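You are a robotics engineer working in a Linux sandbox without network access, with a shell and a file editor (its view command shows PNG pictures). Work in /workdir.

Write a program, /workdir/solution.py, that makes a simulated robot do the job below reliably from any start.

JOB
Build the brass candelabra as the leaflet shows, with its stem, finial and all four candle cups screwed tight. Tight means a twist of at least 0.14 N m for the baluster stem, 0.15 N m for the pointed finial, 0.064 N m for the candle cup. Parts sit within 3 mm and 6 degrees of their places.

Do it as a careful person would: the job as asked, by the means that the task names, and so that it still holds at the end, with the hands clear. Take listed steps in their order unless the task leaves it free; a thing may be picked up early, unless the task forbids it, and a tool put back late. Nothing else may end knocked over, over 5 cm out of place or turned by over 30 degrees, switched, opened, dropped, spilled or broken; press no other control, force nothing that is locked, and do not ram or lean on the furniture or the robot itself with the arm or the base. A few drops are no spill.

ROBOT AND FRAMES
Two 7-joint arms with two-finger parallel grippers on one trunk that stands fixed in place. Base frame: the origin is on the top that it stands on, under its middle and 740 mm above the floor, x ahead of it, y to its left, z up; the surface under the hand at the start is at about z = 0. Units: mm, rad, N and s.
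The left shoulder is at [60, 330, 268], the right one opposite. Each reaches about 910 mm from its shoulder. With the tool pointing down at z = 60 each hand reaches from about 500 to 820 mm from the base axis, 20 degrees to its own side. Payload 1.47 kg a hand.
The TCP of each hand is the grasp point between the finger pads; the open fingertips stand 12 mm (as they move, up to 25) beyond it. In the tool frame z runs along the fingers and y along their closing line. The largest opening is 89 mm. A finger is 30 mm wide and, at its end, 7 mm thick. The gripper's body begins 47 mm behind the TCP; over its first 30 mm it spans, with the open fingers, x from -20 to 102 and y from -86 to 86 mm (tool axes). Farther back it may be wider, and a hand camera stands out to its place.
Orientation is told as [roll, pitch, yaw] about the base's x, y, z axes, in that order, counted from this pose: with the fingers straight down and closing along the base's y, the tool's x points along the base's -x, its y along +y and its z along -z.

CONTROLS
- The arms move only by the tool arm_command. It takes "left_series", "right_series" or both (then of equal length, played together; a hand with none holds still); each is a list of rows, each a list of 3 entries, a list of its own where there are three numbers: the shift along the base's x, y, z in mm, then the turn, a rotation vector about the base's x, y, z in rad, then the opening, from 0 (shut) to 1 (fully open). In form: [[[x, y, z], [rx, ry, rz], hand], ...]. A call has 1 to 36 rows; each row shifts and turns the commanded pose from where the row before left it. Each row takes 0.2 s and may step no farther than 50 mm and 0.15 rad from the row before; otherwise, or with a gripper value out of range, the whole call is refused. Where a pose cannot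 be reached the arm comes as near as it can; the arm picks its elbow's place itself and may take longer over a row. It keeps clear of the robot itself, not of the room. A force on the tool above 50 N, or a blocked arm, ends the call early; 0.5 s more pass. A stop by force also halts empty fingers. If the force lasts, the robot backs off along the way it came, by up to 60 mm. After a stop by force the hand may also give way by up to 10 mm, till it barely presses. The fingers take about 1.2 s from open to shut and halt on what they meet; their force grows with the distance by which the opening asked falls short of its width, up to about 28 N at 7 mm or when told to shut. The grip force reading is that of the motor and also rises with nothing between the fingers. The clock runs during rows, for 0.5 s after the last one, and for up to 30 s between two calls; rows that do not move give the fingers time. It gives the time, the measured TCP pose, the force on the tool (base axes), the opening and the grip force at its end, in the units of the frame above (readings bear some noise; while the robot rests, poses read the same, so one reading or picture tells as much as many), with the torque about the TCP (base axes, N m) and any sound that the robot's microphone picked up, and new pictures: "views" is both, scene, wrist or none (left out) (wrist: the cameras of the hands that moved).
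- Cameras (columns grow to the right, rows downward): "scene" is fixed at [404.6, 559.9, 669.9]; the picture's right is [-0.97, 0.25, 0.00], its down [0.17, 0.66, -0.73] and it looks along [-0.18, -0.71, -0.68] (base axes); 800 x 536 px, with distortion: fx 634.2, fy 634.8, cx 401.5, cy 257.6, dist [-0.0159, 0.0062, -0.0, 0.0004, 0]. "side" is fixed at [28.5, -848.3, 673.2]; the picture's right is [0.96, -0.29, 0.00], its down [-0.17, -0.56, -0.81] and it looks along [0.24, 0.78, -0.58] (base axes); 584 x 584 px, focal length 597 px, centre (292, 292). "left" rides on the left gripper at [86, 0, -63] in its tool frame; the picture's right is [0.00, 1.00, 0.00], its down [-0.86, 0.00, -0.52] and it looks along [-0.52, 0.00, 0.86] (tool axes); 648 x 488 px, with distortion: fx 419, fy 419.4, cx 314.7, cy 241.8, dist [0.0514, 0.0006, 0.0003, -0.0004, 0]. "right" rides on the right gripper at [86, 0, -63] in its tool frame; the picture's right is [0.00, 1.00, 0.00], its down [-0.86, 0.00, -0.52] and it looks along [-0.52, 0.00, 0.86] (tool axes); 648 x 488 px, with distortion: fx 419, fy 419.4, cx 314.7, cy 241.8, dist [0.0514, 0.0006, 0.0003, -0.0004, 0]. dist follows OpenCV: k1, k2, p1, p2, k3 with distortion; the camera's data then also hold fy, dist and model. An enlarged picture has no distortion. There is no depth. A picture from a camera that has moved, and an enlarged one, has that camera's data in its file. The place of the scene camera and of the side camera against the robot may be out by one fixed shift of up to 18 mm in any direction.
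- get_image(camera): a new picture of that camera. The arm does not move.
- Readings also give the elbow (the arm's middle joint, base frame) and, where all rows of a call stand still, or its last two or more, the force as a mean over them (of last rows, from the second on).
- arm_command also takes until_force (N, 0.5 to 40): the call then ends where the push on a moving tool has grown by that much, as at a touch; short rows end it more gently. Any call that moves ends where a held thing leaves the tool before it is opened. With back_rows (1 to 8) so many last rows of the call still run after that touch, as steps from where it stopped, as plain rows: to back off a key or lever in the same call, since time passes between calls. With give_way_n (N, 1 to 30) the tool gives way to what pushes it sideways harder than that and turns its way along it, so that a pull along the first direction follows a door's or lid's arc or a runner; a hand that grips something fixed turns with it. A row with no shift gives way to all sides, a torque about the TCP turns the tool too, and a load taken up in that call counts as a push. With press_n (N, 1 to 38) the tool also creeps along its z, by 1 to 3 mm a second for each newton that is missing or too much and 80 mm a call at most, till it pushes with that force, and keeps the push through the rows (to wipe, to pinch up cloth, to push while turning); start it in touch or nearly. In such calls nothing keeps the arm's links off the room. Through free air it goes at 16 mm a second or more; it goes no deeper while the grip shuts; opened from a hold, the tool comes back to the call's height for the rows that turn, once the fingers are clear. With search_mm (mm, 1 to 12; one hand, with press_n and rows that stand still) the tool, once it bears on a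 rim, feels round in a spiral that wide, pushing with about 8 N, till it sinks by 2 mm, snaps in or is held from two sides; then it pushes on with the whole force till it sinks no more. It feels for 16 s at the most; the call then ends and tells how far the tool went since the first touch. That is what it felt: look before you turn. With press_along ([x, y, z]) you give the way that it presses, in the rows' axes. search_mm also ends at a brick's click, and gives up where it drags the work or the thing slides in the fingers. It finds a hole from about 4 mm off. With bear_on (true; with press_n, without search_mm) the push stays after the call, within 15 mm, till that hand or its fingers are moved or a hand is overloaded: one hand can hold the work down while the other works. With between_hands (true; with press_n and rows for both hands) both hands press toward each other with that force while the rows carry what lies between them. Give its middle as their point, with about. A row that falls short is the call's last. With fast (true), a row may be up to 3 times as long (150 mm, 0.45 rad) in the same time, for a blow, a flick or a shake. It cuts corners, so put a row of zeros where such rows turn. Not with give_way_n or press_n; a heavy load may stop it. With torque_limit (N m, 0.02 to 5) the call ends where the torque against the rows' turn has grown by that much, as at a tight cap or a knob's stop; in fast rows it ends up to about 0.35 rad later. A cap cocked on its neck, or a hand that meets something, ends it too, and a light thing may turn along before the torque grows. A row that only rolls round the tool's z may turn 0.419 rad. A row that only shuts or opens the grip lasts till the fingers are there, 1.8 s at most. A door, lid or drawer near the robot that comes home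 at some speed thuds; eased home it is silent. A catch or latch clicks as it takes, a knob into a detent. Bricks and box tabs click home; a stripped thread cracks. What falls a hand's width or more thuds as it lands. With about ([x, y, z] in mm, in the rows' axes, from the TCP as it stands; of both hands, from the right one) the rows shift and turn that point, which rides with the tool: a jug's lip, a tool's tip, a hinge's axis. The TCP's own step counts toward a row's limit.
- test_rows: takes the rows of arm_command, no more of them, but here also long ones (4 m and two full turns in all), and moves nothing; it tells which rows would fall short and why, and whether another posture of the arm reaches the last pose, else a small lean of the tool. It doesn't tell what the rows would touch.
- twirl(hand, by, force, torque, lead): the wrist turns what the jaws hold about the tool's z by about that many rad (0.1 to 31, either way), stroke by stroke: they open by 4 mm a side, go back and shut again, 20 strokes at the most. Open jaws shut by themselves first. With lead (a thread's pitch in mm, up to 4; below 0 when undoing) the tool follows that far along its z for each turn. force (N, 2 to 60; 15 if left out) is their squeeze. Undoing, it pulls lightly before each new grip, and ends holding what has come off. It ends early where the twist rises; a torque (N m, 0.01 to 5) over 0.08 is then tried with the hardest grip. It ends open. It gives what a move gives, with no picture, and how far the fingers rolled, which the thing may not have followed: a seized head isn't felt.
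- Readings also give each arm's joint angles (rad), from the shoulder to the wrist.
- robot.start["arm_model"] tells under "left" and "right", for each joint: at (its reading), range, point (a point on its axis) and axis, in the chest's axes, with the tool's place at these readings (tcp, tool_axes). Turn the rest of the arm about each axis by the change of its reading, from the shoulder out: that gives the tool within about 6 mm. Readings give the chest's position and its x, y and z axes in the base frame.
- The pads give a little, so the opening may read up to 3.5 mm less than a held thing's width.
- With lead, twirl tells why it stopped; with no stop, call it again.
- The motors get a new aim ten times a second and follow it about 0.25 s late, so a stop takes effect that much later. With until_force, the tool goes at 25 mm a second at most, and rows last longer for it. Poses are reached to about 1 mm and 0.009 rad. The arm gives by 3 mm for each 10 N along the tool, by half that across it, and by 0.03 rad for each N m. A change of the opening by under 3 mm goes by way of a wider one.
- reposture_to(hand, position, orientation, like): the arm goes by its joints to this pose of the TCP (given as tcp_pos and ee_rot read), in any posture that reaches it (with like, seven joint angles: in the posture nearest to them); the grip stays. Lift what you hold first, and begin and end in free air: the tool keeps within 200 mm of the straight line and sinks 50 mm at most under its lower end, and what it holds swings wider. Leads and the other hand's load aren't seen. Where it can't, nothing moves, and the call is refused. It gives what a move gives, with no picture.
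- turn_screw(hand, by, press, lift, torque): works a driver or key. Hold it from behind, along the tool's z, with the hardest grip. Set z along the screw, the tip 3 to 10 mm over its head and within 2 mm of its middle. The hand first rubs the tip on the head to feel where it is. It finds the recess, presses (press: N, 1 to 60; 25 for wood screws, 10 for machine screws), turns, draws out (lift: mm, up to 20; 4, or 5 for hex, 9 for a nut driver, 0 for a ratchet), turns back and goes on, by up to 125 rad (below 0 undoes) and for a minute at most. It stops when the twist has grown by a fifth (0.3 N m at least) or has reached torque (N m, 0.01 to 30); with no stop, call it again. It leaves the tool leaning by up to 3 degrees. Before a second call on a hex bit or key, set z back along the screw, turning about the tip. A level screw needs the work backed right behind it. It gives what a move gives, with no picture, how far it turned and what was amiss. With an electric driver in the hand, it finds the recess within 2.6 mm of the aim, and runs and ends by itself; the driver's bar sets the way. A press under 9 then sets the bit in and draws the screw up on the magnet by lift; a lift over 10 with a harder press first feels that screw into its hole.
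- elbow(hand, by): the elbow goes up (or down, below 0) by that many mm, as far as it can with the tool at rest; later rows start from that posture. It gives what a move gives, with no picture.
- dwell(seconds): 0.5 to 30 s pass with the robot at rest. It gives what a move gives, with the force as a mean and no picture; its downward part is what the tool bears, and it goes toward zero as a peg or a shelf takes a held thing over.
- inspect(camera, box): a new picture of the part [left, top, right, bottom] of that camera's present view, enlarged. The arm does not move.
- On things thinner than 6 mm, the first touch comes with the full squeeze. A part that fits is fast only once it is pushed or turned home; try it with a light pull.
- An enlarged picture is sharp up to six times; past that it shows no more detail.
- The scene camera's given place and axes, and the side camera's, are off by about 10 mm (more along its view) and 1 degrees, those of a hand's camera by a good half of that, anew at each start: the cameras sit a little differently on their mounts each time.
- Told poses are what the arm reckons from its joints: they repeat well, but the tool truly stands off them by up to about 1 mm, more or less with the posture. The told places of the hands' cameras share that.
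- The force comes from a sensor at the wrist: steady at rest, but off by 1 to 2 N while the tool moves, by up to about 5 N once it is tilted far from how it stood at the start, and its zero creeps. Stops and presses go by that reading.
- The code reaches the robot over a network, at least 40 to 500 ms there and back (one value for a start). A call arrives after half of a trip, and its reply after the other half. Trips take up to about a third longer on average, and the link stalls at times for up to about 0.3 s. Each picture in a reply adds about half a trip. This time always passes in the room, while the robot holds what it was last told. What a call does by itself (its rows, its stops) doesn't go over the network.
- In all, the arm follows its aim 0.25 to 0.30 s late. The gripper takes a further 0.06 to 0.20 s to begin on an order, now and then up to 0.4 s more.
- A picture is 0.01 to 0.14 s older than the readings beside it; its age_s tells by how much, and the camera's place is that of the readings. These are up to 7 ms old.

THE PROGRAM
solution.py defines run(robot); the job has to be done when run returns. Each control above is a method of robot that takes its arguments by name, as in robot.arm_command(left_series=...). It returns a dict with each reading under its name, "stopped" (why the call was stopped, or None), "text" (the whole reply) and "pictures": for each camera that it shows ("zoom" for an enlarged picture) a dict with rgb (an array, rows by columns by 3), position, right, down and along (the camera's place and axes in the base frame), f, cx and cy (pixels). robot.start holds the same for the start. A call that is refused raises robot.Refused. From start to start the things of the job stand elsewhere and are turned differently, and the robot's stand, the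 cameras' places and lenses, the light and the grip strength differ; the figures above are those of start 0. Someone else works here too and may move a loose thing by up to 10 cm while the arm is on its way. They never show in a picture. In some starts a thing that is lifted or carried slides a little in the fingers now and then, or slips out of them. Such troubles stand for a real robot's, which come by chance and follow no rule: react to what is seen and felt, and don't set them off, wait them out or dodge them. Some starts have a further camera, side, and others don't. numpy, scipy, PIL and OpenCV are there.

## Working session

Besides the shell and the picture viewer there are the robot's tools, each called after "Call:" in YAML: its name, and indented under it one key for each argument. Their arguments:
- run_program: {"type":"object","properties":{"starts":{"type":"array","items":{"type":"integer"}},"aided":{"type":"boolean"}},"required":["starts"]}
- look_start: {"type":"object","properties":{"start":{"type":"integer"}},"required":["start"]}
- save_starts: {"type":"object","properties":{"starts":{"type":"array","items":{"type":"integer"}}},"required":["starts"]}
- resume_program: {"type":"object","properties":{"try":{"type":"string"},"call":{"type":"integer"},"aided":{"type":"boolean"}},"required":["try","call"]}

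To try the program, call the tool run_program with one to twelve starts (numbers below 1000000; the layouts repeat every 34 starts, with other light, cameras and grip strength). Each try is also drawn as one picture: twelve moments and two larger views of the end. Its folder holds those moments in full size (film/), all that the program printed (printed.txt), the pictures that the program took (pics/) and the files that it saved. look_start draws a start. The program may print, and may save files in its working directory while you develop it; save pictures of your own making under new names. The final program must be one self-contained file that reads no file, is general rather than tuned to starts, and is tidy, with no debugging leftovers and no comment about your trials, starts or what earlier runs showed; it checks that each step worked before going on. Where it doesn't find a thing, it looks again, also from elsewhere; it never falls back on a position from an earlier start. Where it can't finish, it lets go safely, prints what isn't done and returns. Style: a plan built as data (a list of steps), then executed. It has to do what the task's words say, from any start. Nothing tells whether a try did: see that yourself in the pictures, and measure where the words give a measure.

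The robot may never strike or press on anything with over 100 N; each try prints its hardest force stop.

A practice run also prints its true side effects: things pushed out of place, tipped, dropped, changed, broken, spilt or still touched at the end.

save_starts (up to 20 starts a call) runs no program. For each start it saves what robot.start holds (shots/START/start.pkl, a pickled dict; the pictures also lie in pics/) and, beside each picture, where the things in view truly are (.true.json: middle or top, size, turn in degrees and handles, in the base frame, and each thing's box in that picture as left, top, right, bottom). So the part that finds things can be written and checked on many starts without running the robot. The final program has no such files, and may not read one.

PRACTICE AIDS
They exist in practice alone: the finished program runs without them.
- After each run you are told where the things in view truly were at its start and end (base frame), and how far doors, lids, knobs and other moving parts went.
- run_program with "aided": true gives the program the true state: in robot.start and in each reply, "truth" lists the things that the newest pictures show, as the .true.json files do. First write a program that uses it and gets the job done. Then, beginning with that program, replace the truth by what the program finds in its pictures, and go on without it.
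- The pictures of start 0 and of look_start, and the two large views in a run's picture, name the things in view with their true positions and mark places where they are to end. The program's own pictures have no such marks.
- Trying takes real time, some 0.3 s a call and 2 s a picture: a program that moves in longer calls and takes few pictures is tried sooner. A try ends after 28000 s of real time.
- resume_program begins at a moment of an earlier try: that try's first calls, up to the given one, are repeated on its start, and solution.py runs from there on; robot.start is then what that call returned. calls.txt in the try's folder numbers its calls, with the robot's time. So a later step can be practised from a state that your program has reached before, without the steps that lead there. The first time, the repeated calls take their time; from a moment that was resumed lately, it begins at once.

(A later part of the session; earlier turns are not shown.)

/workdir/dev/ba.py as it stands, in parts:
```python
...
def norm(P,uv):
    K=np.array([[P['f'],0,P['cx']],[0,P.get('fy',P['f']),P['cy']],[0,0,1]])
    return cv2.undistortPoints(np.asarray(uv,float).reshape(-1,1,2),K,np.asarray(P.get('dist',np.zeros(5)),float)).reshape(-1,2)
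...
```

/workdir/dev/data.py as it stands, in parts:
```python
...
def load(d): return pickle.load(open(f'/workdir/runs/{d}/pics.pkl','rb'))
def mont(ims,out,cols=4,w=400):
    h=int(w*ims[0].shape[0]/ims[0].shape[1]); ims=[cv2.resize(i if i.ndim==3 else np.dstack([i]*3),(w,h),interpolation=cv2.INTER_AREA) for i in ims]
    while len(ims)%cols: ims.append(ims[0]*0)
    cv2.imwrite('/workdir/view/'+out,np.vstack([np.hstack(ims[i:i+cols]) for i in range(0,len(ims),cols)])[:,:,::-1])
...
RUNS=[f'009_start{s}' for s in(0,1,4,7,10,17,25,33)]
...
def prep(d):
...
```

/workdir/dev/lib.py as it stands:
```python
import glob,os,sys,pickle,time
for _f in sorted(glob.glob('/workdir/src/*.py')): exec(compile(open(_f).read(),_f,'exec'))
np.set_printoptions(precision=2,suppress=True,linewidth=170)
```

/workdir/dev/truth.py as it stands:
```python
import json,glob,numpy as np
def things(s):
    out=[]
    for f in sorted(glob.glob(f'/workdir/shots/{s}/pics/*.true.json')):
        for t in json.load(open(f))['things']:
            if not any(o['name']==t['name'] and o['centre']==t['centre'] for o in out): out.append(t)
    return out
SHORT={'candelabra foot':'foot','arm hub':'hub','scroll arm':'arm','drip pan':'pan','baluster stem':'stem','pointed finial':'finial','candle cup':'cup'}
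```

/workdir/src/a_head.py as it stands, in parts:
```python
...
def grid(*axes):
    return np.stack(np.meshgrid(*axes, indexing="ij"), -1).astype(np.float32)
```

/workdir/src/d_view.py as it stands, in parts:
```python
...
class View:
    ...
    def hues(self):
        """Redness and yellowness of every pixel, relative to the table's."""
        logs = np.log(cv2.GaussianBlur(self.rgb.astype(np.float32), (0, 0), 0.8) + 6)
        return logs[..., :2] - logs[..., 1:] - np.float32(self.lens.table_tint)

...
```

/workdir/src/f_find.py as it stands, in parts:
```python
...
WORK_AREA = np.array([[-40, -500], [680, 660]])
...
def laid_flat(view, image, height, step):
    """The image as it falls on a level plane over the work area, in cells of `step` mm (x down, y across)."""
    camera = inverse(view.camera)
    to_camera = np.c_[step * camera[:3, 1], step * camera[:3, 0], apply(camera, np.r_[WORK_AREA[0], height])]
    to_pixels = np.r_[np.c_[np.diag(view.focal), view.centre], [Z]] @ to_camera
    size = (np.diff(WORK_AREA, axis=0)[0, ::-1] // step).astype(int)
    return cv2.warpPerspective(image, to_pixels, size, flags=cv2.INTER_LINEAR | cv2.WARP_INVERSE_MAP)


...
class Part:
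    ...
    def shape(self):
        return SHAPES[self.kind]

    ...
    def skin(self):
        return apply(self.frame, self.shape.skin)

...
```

```bash
cd /workdir; sed -n '1,75p' runs/008_start46/printed.txt | grep -v "TRUTH\|  pic" | cut -c1-260 | sed -n '4,42p'; grep -h "TEST" runs/010_start10/log.txt | grep -v "every row" | cut -c8-150 | head -14
```

```text
   like [ 0.71  0.06  0.    1.79 -0.    1.29 -2.14]
[6] reposture_to t=4.1 p=[436.9, 6.7, 290.0] r=[0.0, -0.002, 0.297] F=[-0.1, -0.2, 0.1] T=[0.03, 0.01, 0.0] gap=88.8 gf=0.1 q=[0.555, 0.059, 0.161, 1.792, -0.012, 1.288, -2.128] stop=None []
[8] go t=5.7 p=[437.2, 7.0, 132.7] r=[0.0, -0.002, 0.295] F=[0.2, 0.0, 0.7] T=[0.0, 0.04, 0.01] gap=52.8 gf=0.1 q=[0.546, 0.204, 0.168, 2.082, -0.047, 0.857, -2.105] stop=None []
[12] go t=7.3 p=[437.0, 7.3, 101.9] r=[0.0, -0.002, 0.295] F=[0.0, 0.2, 0.3] T=[-0.05, 0.0, -0.01] gap=52.8 gf=0.0 q=[0.546, 0.257, 0.168, 2.11, -0.063, 0.777, -2.093] stop=None []
[14] grip t=8.8 p=[437.0, 7.2, 102.1] r=[0.0, -0.002, 0.295] F=[0.2, -0.1, 0.5] T=[-0.01, 0.02, 0.0] gap=25.2 gf=26.4 q=[0.546, 0.257, 0.168, 2.11, -0.063, 0.777, -2.093] stop=None []
[17] go t=10.2 p=[436.8, 6.5, 121.7] r=[0.0, -0.002, 0.295] F=[-0.1, 0.0, -3.9] T=[0.0, -0.02, 0.0] gap=25.2 gf=26.8 q=[0.543, 0.223, 0.175, 2.091, -0.054, 0.831, -2.098] stop=None []
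[20] go t=11.9 p=[436.7, 7.3, 289.4] r=[0.0, -0.002, 0.295] F=[0.0, 0.2, -4.1] T=[-0.03, 0.0, 0.0] gap=25.2 gf=27.0 q=[0.52, 0.058, 0.195, 1.798, -0.012, 1.286, -2.128] stop=None []
   like [ 0.83 -0.39  0.    2.25 -0.    1.29  2.79]
[31] reposture_to t=18.4 p=[306.2, 62.0, 289.9] r=[0.002, 0.0, -1.18] F=[0.0, 0.2, -3.9] T=[-0.02, 0.0, 0.0] gap=25.2 gf=26.9 q=[0.799, -0.391, 0.024, 2.248, 0.009, 1.283, 2.782] stop=None []
[36] go t=20.7 p=[305.4, 62.2, 154.9] r=[0.002, 0.0, -1.18] F=[0.1, 0.0, -3.8] T=[-0.01, 0.02, 0.0] gap=25.2 gf=27.1 q=[0.768, -0.258, 0.059, 2.534, 0.019, 0.866, 2.777] stop=None []
[39] down t=22.3 p=[305.7, 61.8, 150.0] r=[0.002, -0.002, -1.18] F=[-0.1, 0.1, -2.5] T=[-0.05, -0.02, 0.0] gap=25.2 gf=26.8 q=[0.766, -0.248, 0.063, 2.539, 0.019, 0.846, 2.777] stop=stopped in row 4 (left hand): the force on the tool changed by as much as was 
[42] press t=23.9 p=[306.6, 61.1, 150.1] r=[-0.002, -0.004, -1.18] F=[-1.7, -0.1, 3.8] T=[-0.07, 0.11, -0.01] gap=25.2 gf=26.6 q=[0.766, -0.246, 0.061, 2.538, 0.024, 0.846, 2.77] stop=None []
[52] fwd t=27.6 p=[306.0, 62.2, 145.5] r=[-0.002, 0.002, -0.222] F=[0.0, 0.1, -3.6] T=[-0.08, 0.0, 0.0] gap=25.2 gf=27.2 q=[1.396, -0.279, -0.564, 2.541, -0.194, 0.848, -2.382] stop=None []
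[62] back t=33.3 p=[306.3, 62.1, 146.0] r=[-0.003, -0.002, -1.176] F=[1.8, 0.8, 0.3] T=[0.01, -0.02, 0.02] gap=25.6 gf=27.1 q=[0.754, -0.239, 0.07, 2.545, 0.028, 0.836, 2.77] stop=None []
[71] fwd t=36.7 p=[305.5, 61.8, 144.9] r=[-0.003, 0.0, -0.225] F=[-1.1, -2.3, 0.1] T=[-0.02, -0.02, -0.01] gap=25.6 gf=26.6 q=[1.424, -0.286, -0.59, 2.545, -0.208, 0.845, -2.375] stop=None []
[78] back t=41.7 p=[306.0, 61.6, 145.0] r=[0.002, 0.004, -1.174] F=[0.0, 0.3, 0.4] T=[-0.01, -0.03, 0.03] gap=25.2 gf=27.4 q=[0.735, -0.236, 0.096, 2.543, 0.026, 0.834, 2.775] stop=None []
[86] fwd t=45.0 p=[305.8, 61.6, 143.9] r=[-0.002, 0.002, -0.225] F=[-0.2, -0.5, 0.5] T=[0.01, 0.0, 0.03] gap=25.2 gf=27.1 q=[1.401, -0.276, -0.569, 2.543, -0.195, 0.843, -2.386] stop=None []
[96] back t=50.6 p=[306.0, 61.5, 143.4] r=[-0.003, 0.0, -1.18] F=[-0.8, -0.3, 0.2] T=[0.0, -0.02, 0.0] gap=25.2 gf=26.6 q=[0.712, -0.234, 0.113, 2.546, 0.04, 0.827, 2.759] stop=None []
[104] fwd t=53.9 p=[306.0, 61.6, 142.4] r=[-0.003, 0.0, -0.225] F=[-0.2, -0.4, 0.3] T=[0.0, -0.03, -0.03] gap=25.2 gf=27.0 q=[1.401, -0.274, -0.571, 2.546, -0.195, 0.834, -2.386] stop=None []
[111] back t=58.9 p=[305.9, 61.9, 142.4] r=[0.0, -0.004, -1.178] F=[-1.4, -0.7, 0.3] T=[0.01, 0.01, 0.01] gap=25.6 gf=26.8 q=[0.714, -0.236, 0.113, 2.553, 0.038, 0.819, 2.763] stop=None []
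[121] fwd t=62.2 p=[305.7, 61.8, 141.2] r=[-0.002, -0.003, -0.222] F=[-0.1, -0.5, 0.1] T=[-0.01, -0.04, -0.02] gap=25.6 gf=27.2 q=[1.389, -0.271, -0.557, 2.55, -0.194, 0.829, -2.382] stop=None []
[130] back t=67.8 p=[305.9, 62.2, 141.0] r=[0.0, -0.002, -1.176] F=[-1.4, 0.0, 0.5] T=[-0.01, 0.02, 0.01] gap=25.2 gf=27.0 q=[0.721, -0.23, 0.106, 2.553, 0.033, 0.819, 2.766] stop=None []
[139] fwd t=70.7 p=[306.0, 62.2, 140.0] r=[0.0, 0.004, 1.171] F=[0.2, 0.5, 0.0] T=[-0.01, -0.04, -0.24] gap=24.8 gf=27.3 q=[1.173, -0.243, -0.344, 2.553, -0.108, 0.817, -1.059] stop=stopped in row 12 (left hand): the torque grew by the amount asked; the comman
[145] back t=73.6 p=[306.5, 61.9, 140.3] r=[0.0, 0.004, 1.778] F=[2.0, 0.6, 0.2] T=[0.0, -0.03, 0.03] gap=25.6 gf=26.6 q=[1.082, -0.236, -0.255, 2.553, -0.079, 0.813, -0.475] stop=None []
[149] fine t=74.8 p=[306.5, 61.9, 140.3] r=[0.0, 0.003, 1.712] F=[-0.1, -0.1, 0.4] T=[-0.02, -0.01, 0.24] gap=25.6 gf=26.9 q=[1.089, -0.236, -0.262, 2.553, -0.08, 0.815, -0.541] stop=None []
[153] back t=77.8 p=[307.0, 62.3, 140.6] r=[0.0, 0.003, 2.302] F=[1.7, 1.8, 0.3] T=[0.0, -0.03, 0.01] gap=25.2 gf=26.9 q=[1.004, -0.232, -0.176, 2.555, -0.056, 0.813, 0.03] stop=None []
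[155] fine t=78.9 p=[306.2, 62.3, 140.6] r=[0.0, 0.005, 2.227] F=[0.0, 0.1, 0.1] T=[-0.03, -0.05, 0.29] gap=25.2 gf=26.8 q=[1.011, -0.236, -0.183, 2.557, -0.058, 0.812, -0.042] stop=None []
[159] grip t=80.7 p=[306.2, 62.3, 140.5] r=[0.0, 0.005, 2.218] F=[-0.3, 0.1, 0.1] T=[-0.01, -0.04, 0.0] gap=42.8 gf=0.1 q=[1.011, -0.236, -0.183, 2.557, -0.058, 0.812, -0.052] stop=None []
[162] go t=82.2 p=[305.9, 62.0, 290.4] r=[0.0, 0.007, 2.218] F=[0.0, 0.5, 0.2] T=[-0.08, 0.02, -0.01] gap=42.8 gf=0.1 q=[1.033, -0.401, -0.173, 2.25, -0.07, 1.281, -0.03] stop=None []
   like [ 0.89  0.38  0.    1.36 -0.    1.4  -2.14]
[168] reposture_to t=85.9 p=[430.3, -122.5, 290.2] r=[0.001, 0.0, 0.115] F=[-0.4, -0.1, 0.0] T=[0.03, -0.04, 0.0] gap=42.8 gf=0.1 q=[0.894, 0.382, -0.01, 1.363, 0.002, 1.398, -2.142] stop=None []
[172] go t=88.0 p=[429.4, -122.6, 55.6] r=[0.003, 0.0, 0.115] F=[-0.4, 0.0, 0.0] T=[-0.01, -0.06, 0.0] gap=79.6 gf=0.0 q=[0.857, 0.592, 0.035, 1.738, -0.028, 0.815, -2.121] stop=None []
[174] go t=89.6 p=[430.0, -122.6, 25.8] r=[0.001, 0.0, 0.115] F=[-0.1, -0.1, 0.3] T=[0.0, -0.01, 0.0] gap=79.6 gf=0.0 q=[0.852, 0.648, 0.038, 1.742, -0.035, 0.754, -2.117] stop=None []
[178] grip t=91.7 p=[429.9, -122.8, 26.1] r=[0.001, 0.0, 0.115] F=[-0.7, 0.8, 0.8] T=[-0.06, 0.0, -0.01] gap=55.5 gf=26.4 q=[0.852, 0.648, 0.038, 1.744, -0.035, 0.752, -2.117] stop=None []
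[182] go t=93.0 p=[430.1, -122.5, 45.6] r=[0.002, 0.0, 0.117] F=[-0.4, 0.4, -2.7] T=[-0.05, -0.04, 0.0] gap=55.5 gf=26.6 q=[0.848, 0.611, 0.044, 1.74, -0.037, 0.792, -2.115] stop=None []
[185] go t=95.2 p=[429.6, -122.9, 290.6] r=[0.002, -0.002, 0.116] F=[-0.6, 0.3, -2.4] T=[-0.06, -0.08, 0.0] gap=55.5 gf=26.7 q=[0.85, 0.382, 0.049, 1.363, -0.019, 1.398, -2.128] stop=None []
   like [ 0.83 -0.39  0.    2.25 -0.    1.29 -2.14]
[189] reposture_to t=97.1 p=[304.5, 63.0, 289.9] r=[0.0, 0.006, 0.171] F=[-0.1, -0.5, -2.5] T=[0.07, -0.02, 0.01] gap=55.5 gf=26.3 q=[0.787, -0.393, 0.033, 2.248, 0.017, 1.288, -2.157] stop=None []
[193] go t=99.1 p=[305.3, 63.4, 199.8] r=[0.0, 0.0, 0.171] F=[0.1, 0.1, -2.8] T=[-0.03, 0.03, 0.0] gap=55.5 gf=26.5 q=[0.787, -0.33, 0.038, 2.459, 0.014, 1.012, -2.155] stop=None []
left  [ 250. -200.   40.] left hand would fall short: row 3, 4, 5, 6, 7, 8, 9, 10, 11 (row 3: the arm would meet the other arm; short by 6.0 mm
left  [ 200. -200.   40.] left hand would fall short: row 4, 5, 6, 7, 8, 9, 10, 11 (row 4: the arm would meet the other arm; short by 22.0 mm a
left  [ 200. -200.   40.] left hand would fall short: row 4, 5, 6, 7, 8, 9, 10, 11 (row 4: the arm would meet the other arm; short by 16.0 mm a
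left  [  31. -198.   40.] left hand would fall short: row 3, 4, 5, 6, 7, 8, 9, 10, 11 (row 3: the arm would meet the other arm; short by 13.0 m
left  [102.  24.  40.] left hand would fall short: row 11 (row 11: the arm would meet the robot's body; short by 19.0 mm and 0.0 rad; no clear 
left  [102.  24.  40.] left hand would fall short: row 9, 10, 11 (row 9: the arm would meet the robot's body; short by 16.0 mm and 0.0 rad; no 
right  [ 159. -319.   40.] right hand would fall short: row 2, 3, 4, 5, 6, 7, 8, 9, 10 (row 2: the arm would meet the robot's body; short by 6.
right  [ 145. -279.   40.] right hand would fall short: row 2, 3, 4, 5, 6, 7, 8, 9, 10 (row 2: the arm would meet the robot's body; short by 6.
right  [ 126. -439.   40.] right hand would fall short: row 4, 5, 6, 7, 8, 9, 10 (row 4: the arm would meet the robot's body; short by 9.0 mm a
right  [ 200. -280.   40.] right hand would fall short: row 2, 3, 4, 5, 6, 7, 8, 9, 10 (row 2: the arm would meet the robot's body; short by 17
```

```bash
cd /workdir; cat > src/g_ground.py <<'E'


# ---------------------------------------------------------------- everything else on the table

POSTS = (((60, 330), 50, 330), ((60, -330), 50, 330), ((0, 0), 52, 330))  # the robot's own: place, radius, height


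def plane_sweep(views, levels, step):
    """For each level and cell: how many views see it, the share that see bare table through it, and how their colours differ."""
    images = []
    for view in views:
        table, light = view.table(), np.log(cv2.GaussianBlur(np.float32(view.rgb[..., 1]), (0, 0), 1.2) + 6)
        light -= np.median(light[table > 0.5]) if table.mean() > 0.02 else np.median(light)
        colour = np.dstack([cv2.GaussianBlur(view.hues(), (0, 0), 1) * np.float32([3, 2]),
                            3.1 * light - 2.5 * cv2.GaussianBlur(light, (0, 0), 4)])
        image = np.dstack([colour, (colour ** 2).sum(2), table, np.ones_like(table)]) * view.lens.beside_fingers[..., None]
        images.append(cv2.resize(image, None, fx=0.5, fy=0.5, interpolation=cv2.INTER_AREA))
    result = []
    for height in levels:
        total = sum(laid_flat(view, image, height, step) for view, image in zip(views, images))
        count = np.maximum(total[..., 5], 1)
        spread = (total[..., 3] - (total[..., :3] ** 2).sum(2) / count + 0.15) / np.maximum(count - 1, 0.3)
        result.append((count, total[..., 4] / count, cv2.blur(np.sqrt(np.maximum(spread, 0)), (3, 3))))
    return np.moveaxis(result, 1, 0)


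class Ground:
    """A height map of what stands on the table besides the parts."""

    STEP = 4.0

    def __init__(self, views, parts):
        levels = np.r_[0:60:4, 60:270:8]
        count, bare, spread = plane_sweep(views, levels, self.STEP)
        solid = np.cumprod((bare[1:] < 0.15) & (count[1:] > 1.5), axis=0).sum(0)
        spread += 0.0002 * levels[:, None, None] + (np.arange(len(levels))[:, None, None] > solid)
        heights = ndimage.median_filter(levels[np.where(spread.min(0) < 0.45, spread.argmin(0), solid)], 3)
        heights = np.where(ndimage.binary_closing(heights > 70, iterations=3), ndimage.grey_closing(heights, 7), heights)

        self.places = grid(*map(np.arange, heights.shape)) * self.STEP + WORK_AREA[0]
        covered = cKDTree(np.concatenate([part.skin[:, :2] for part in parts] + [[(-1e3, 0)]])).query(self.places)[0] < 7
        heights = heights[tuple(ndimage.distance_transform_edt(covered, return_distances=False, return_indices=True))]
        self.heights = np.where(covered, ndimage.minimum_filter(heights, 3), heights)
        unsure = (count[0] < 2.5) | (self.places[..., 0] < 10)
        for place, radius, _ in POSTS:
            unsure |= np.linalg.norm(self.places - place, axis=2) < radius + 30
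        self.heights[unsure] = 0
        self.room = self.STEP * ndimage.distance_transform_edt(~unsure & ~ndimage.binary_opening(self.heights > 2))
        lowest = ndimage.minimum_filter(self.heights, 3)
        self.points = np.concatenate([np.insert(self.places[(self.heights >= z) & (lowest <= z)], 2, z, 1) for z in levels[2:]])

    def at(self, values, places):
        index = np.moveaxis((np.asarray(places)[..., :2] - WORK_AREA[0]) / self.STEP, -1, 0)
        return ndimage.map_coordinates(values, index, order=0, mode="nearest")
E
python - <<'E'
s=open('/workdir/src/f_find.py').read()
s=s.replace('''    to_pixels = np.r_[np.c_[np.diag(view.focal), view.centre], [Z]] @ to_camera
''','''    scale = image.shape[1] / view.size[0]
    to_pixels = np.r_[np.c_[np.diag(view.focal) * scale, (view.centre + 0.5) * scale - 0.5], [Z]] @ to_camera
''')
open('/workdir/src/f_find.py','w').write(s)
E
cat > /tmp/v.py <<'E'
exec(open('/workdir/dev/data.py').read())
out=[]
for d in RUNS:
    lens,V,T,G,C=prep(d); W=[v for v in V if v.tag=='survey']; t0=time.time(); P=pickle.load(open(f'/workdir/runs/{d}/parts.pkl','rb'))
    g=Ground(W,P); print(round(time.time()-t0,1),len(g.points),end=' '); pickle.dump(g,open(f'/workdir/runs/{d}/ground.pkl','wb'))
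    im=cv2.applyColorMap(np.uint8(np.sqrt(np.clip(g.heights,0,260)/260)*255),cv2.COLORMAP_TURBO)[...,::-1].copy(); im[(g.room==0)&(g.heights==0)]=90
    im=cv2.resize(im,None,fx=2,fy=2,interpolation=0)
    for p in P: ij=((p.skin[:,:2]-WORK_AREA[0])/2).astype(int); im[ij[:,0],ij[:,1]]=255
    out.append(im)
mont(out,'a.png',3,580)
E
python /tmp/v.py
```

```text
3.0 31952 3.4 23483 3.0 27582 2.8 30728 2.8 36241 3.2 27763 2.9 23820 3.1 25188 
```

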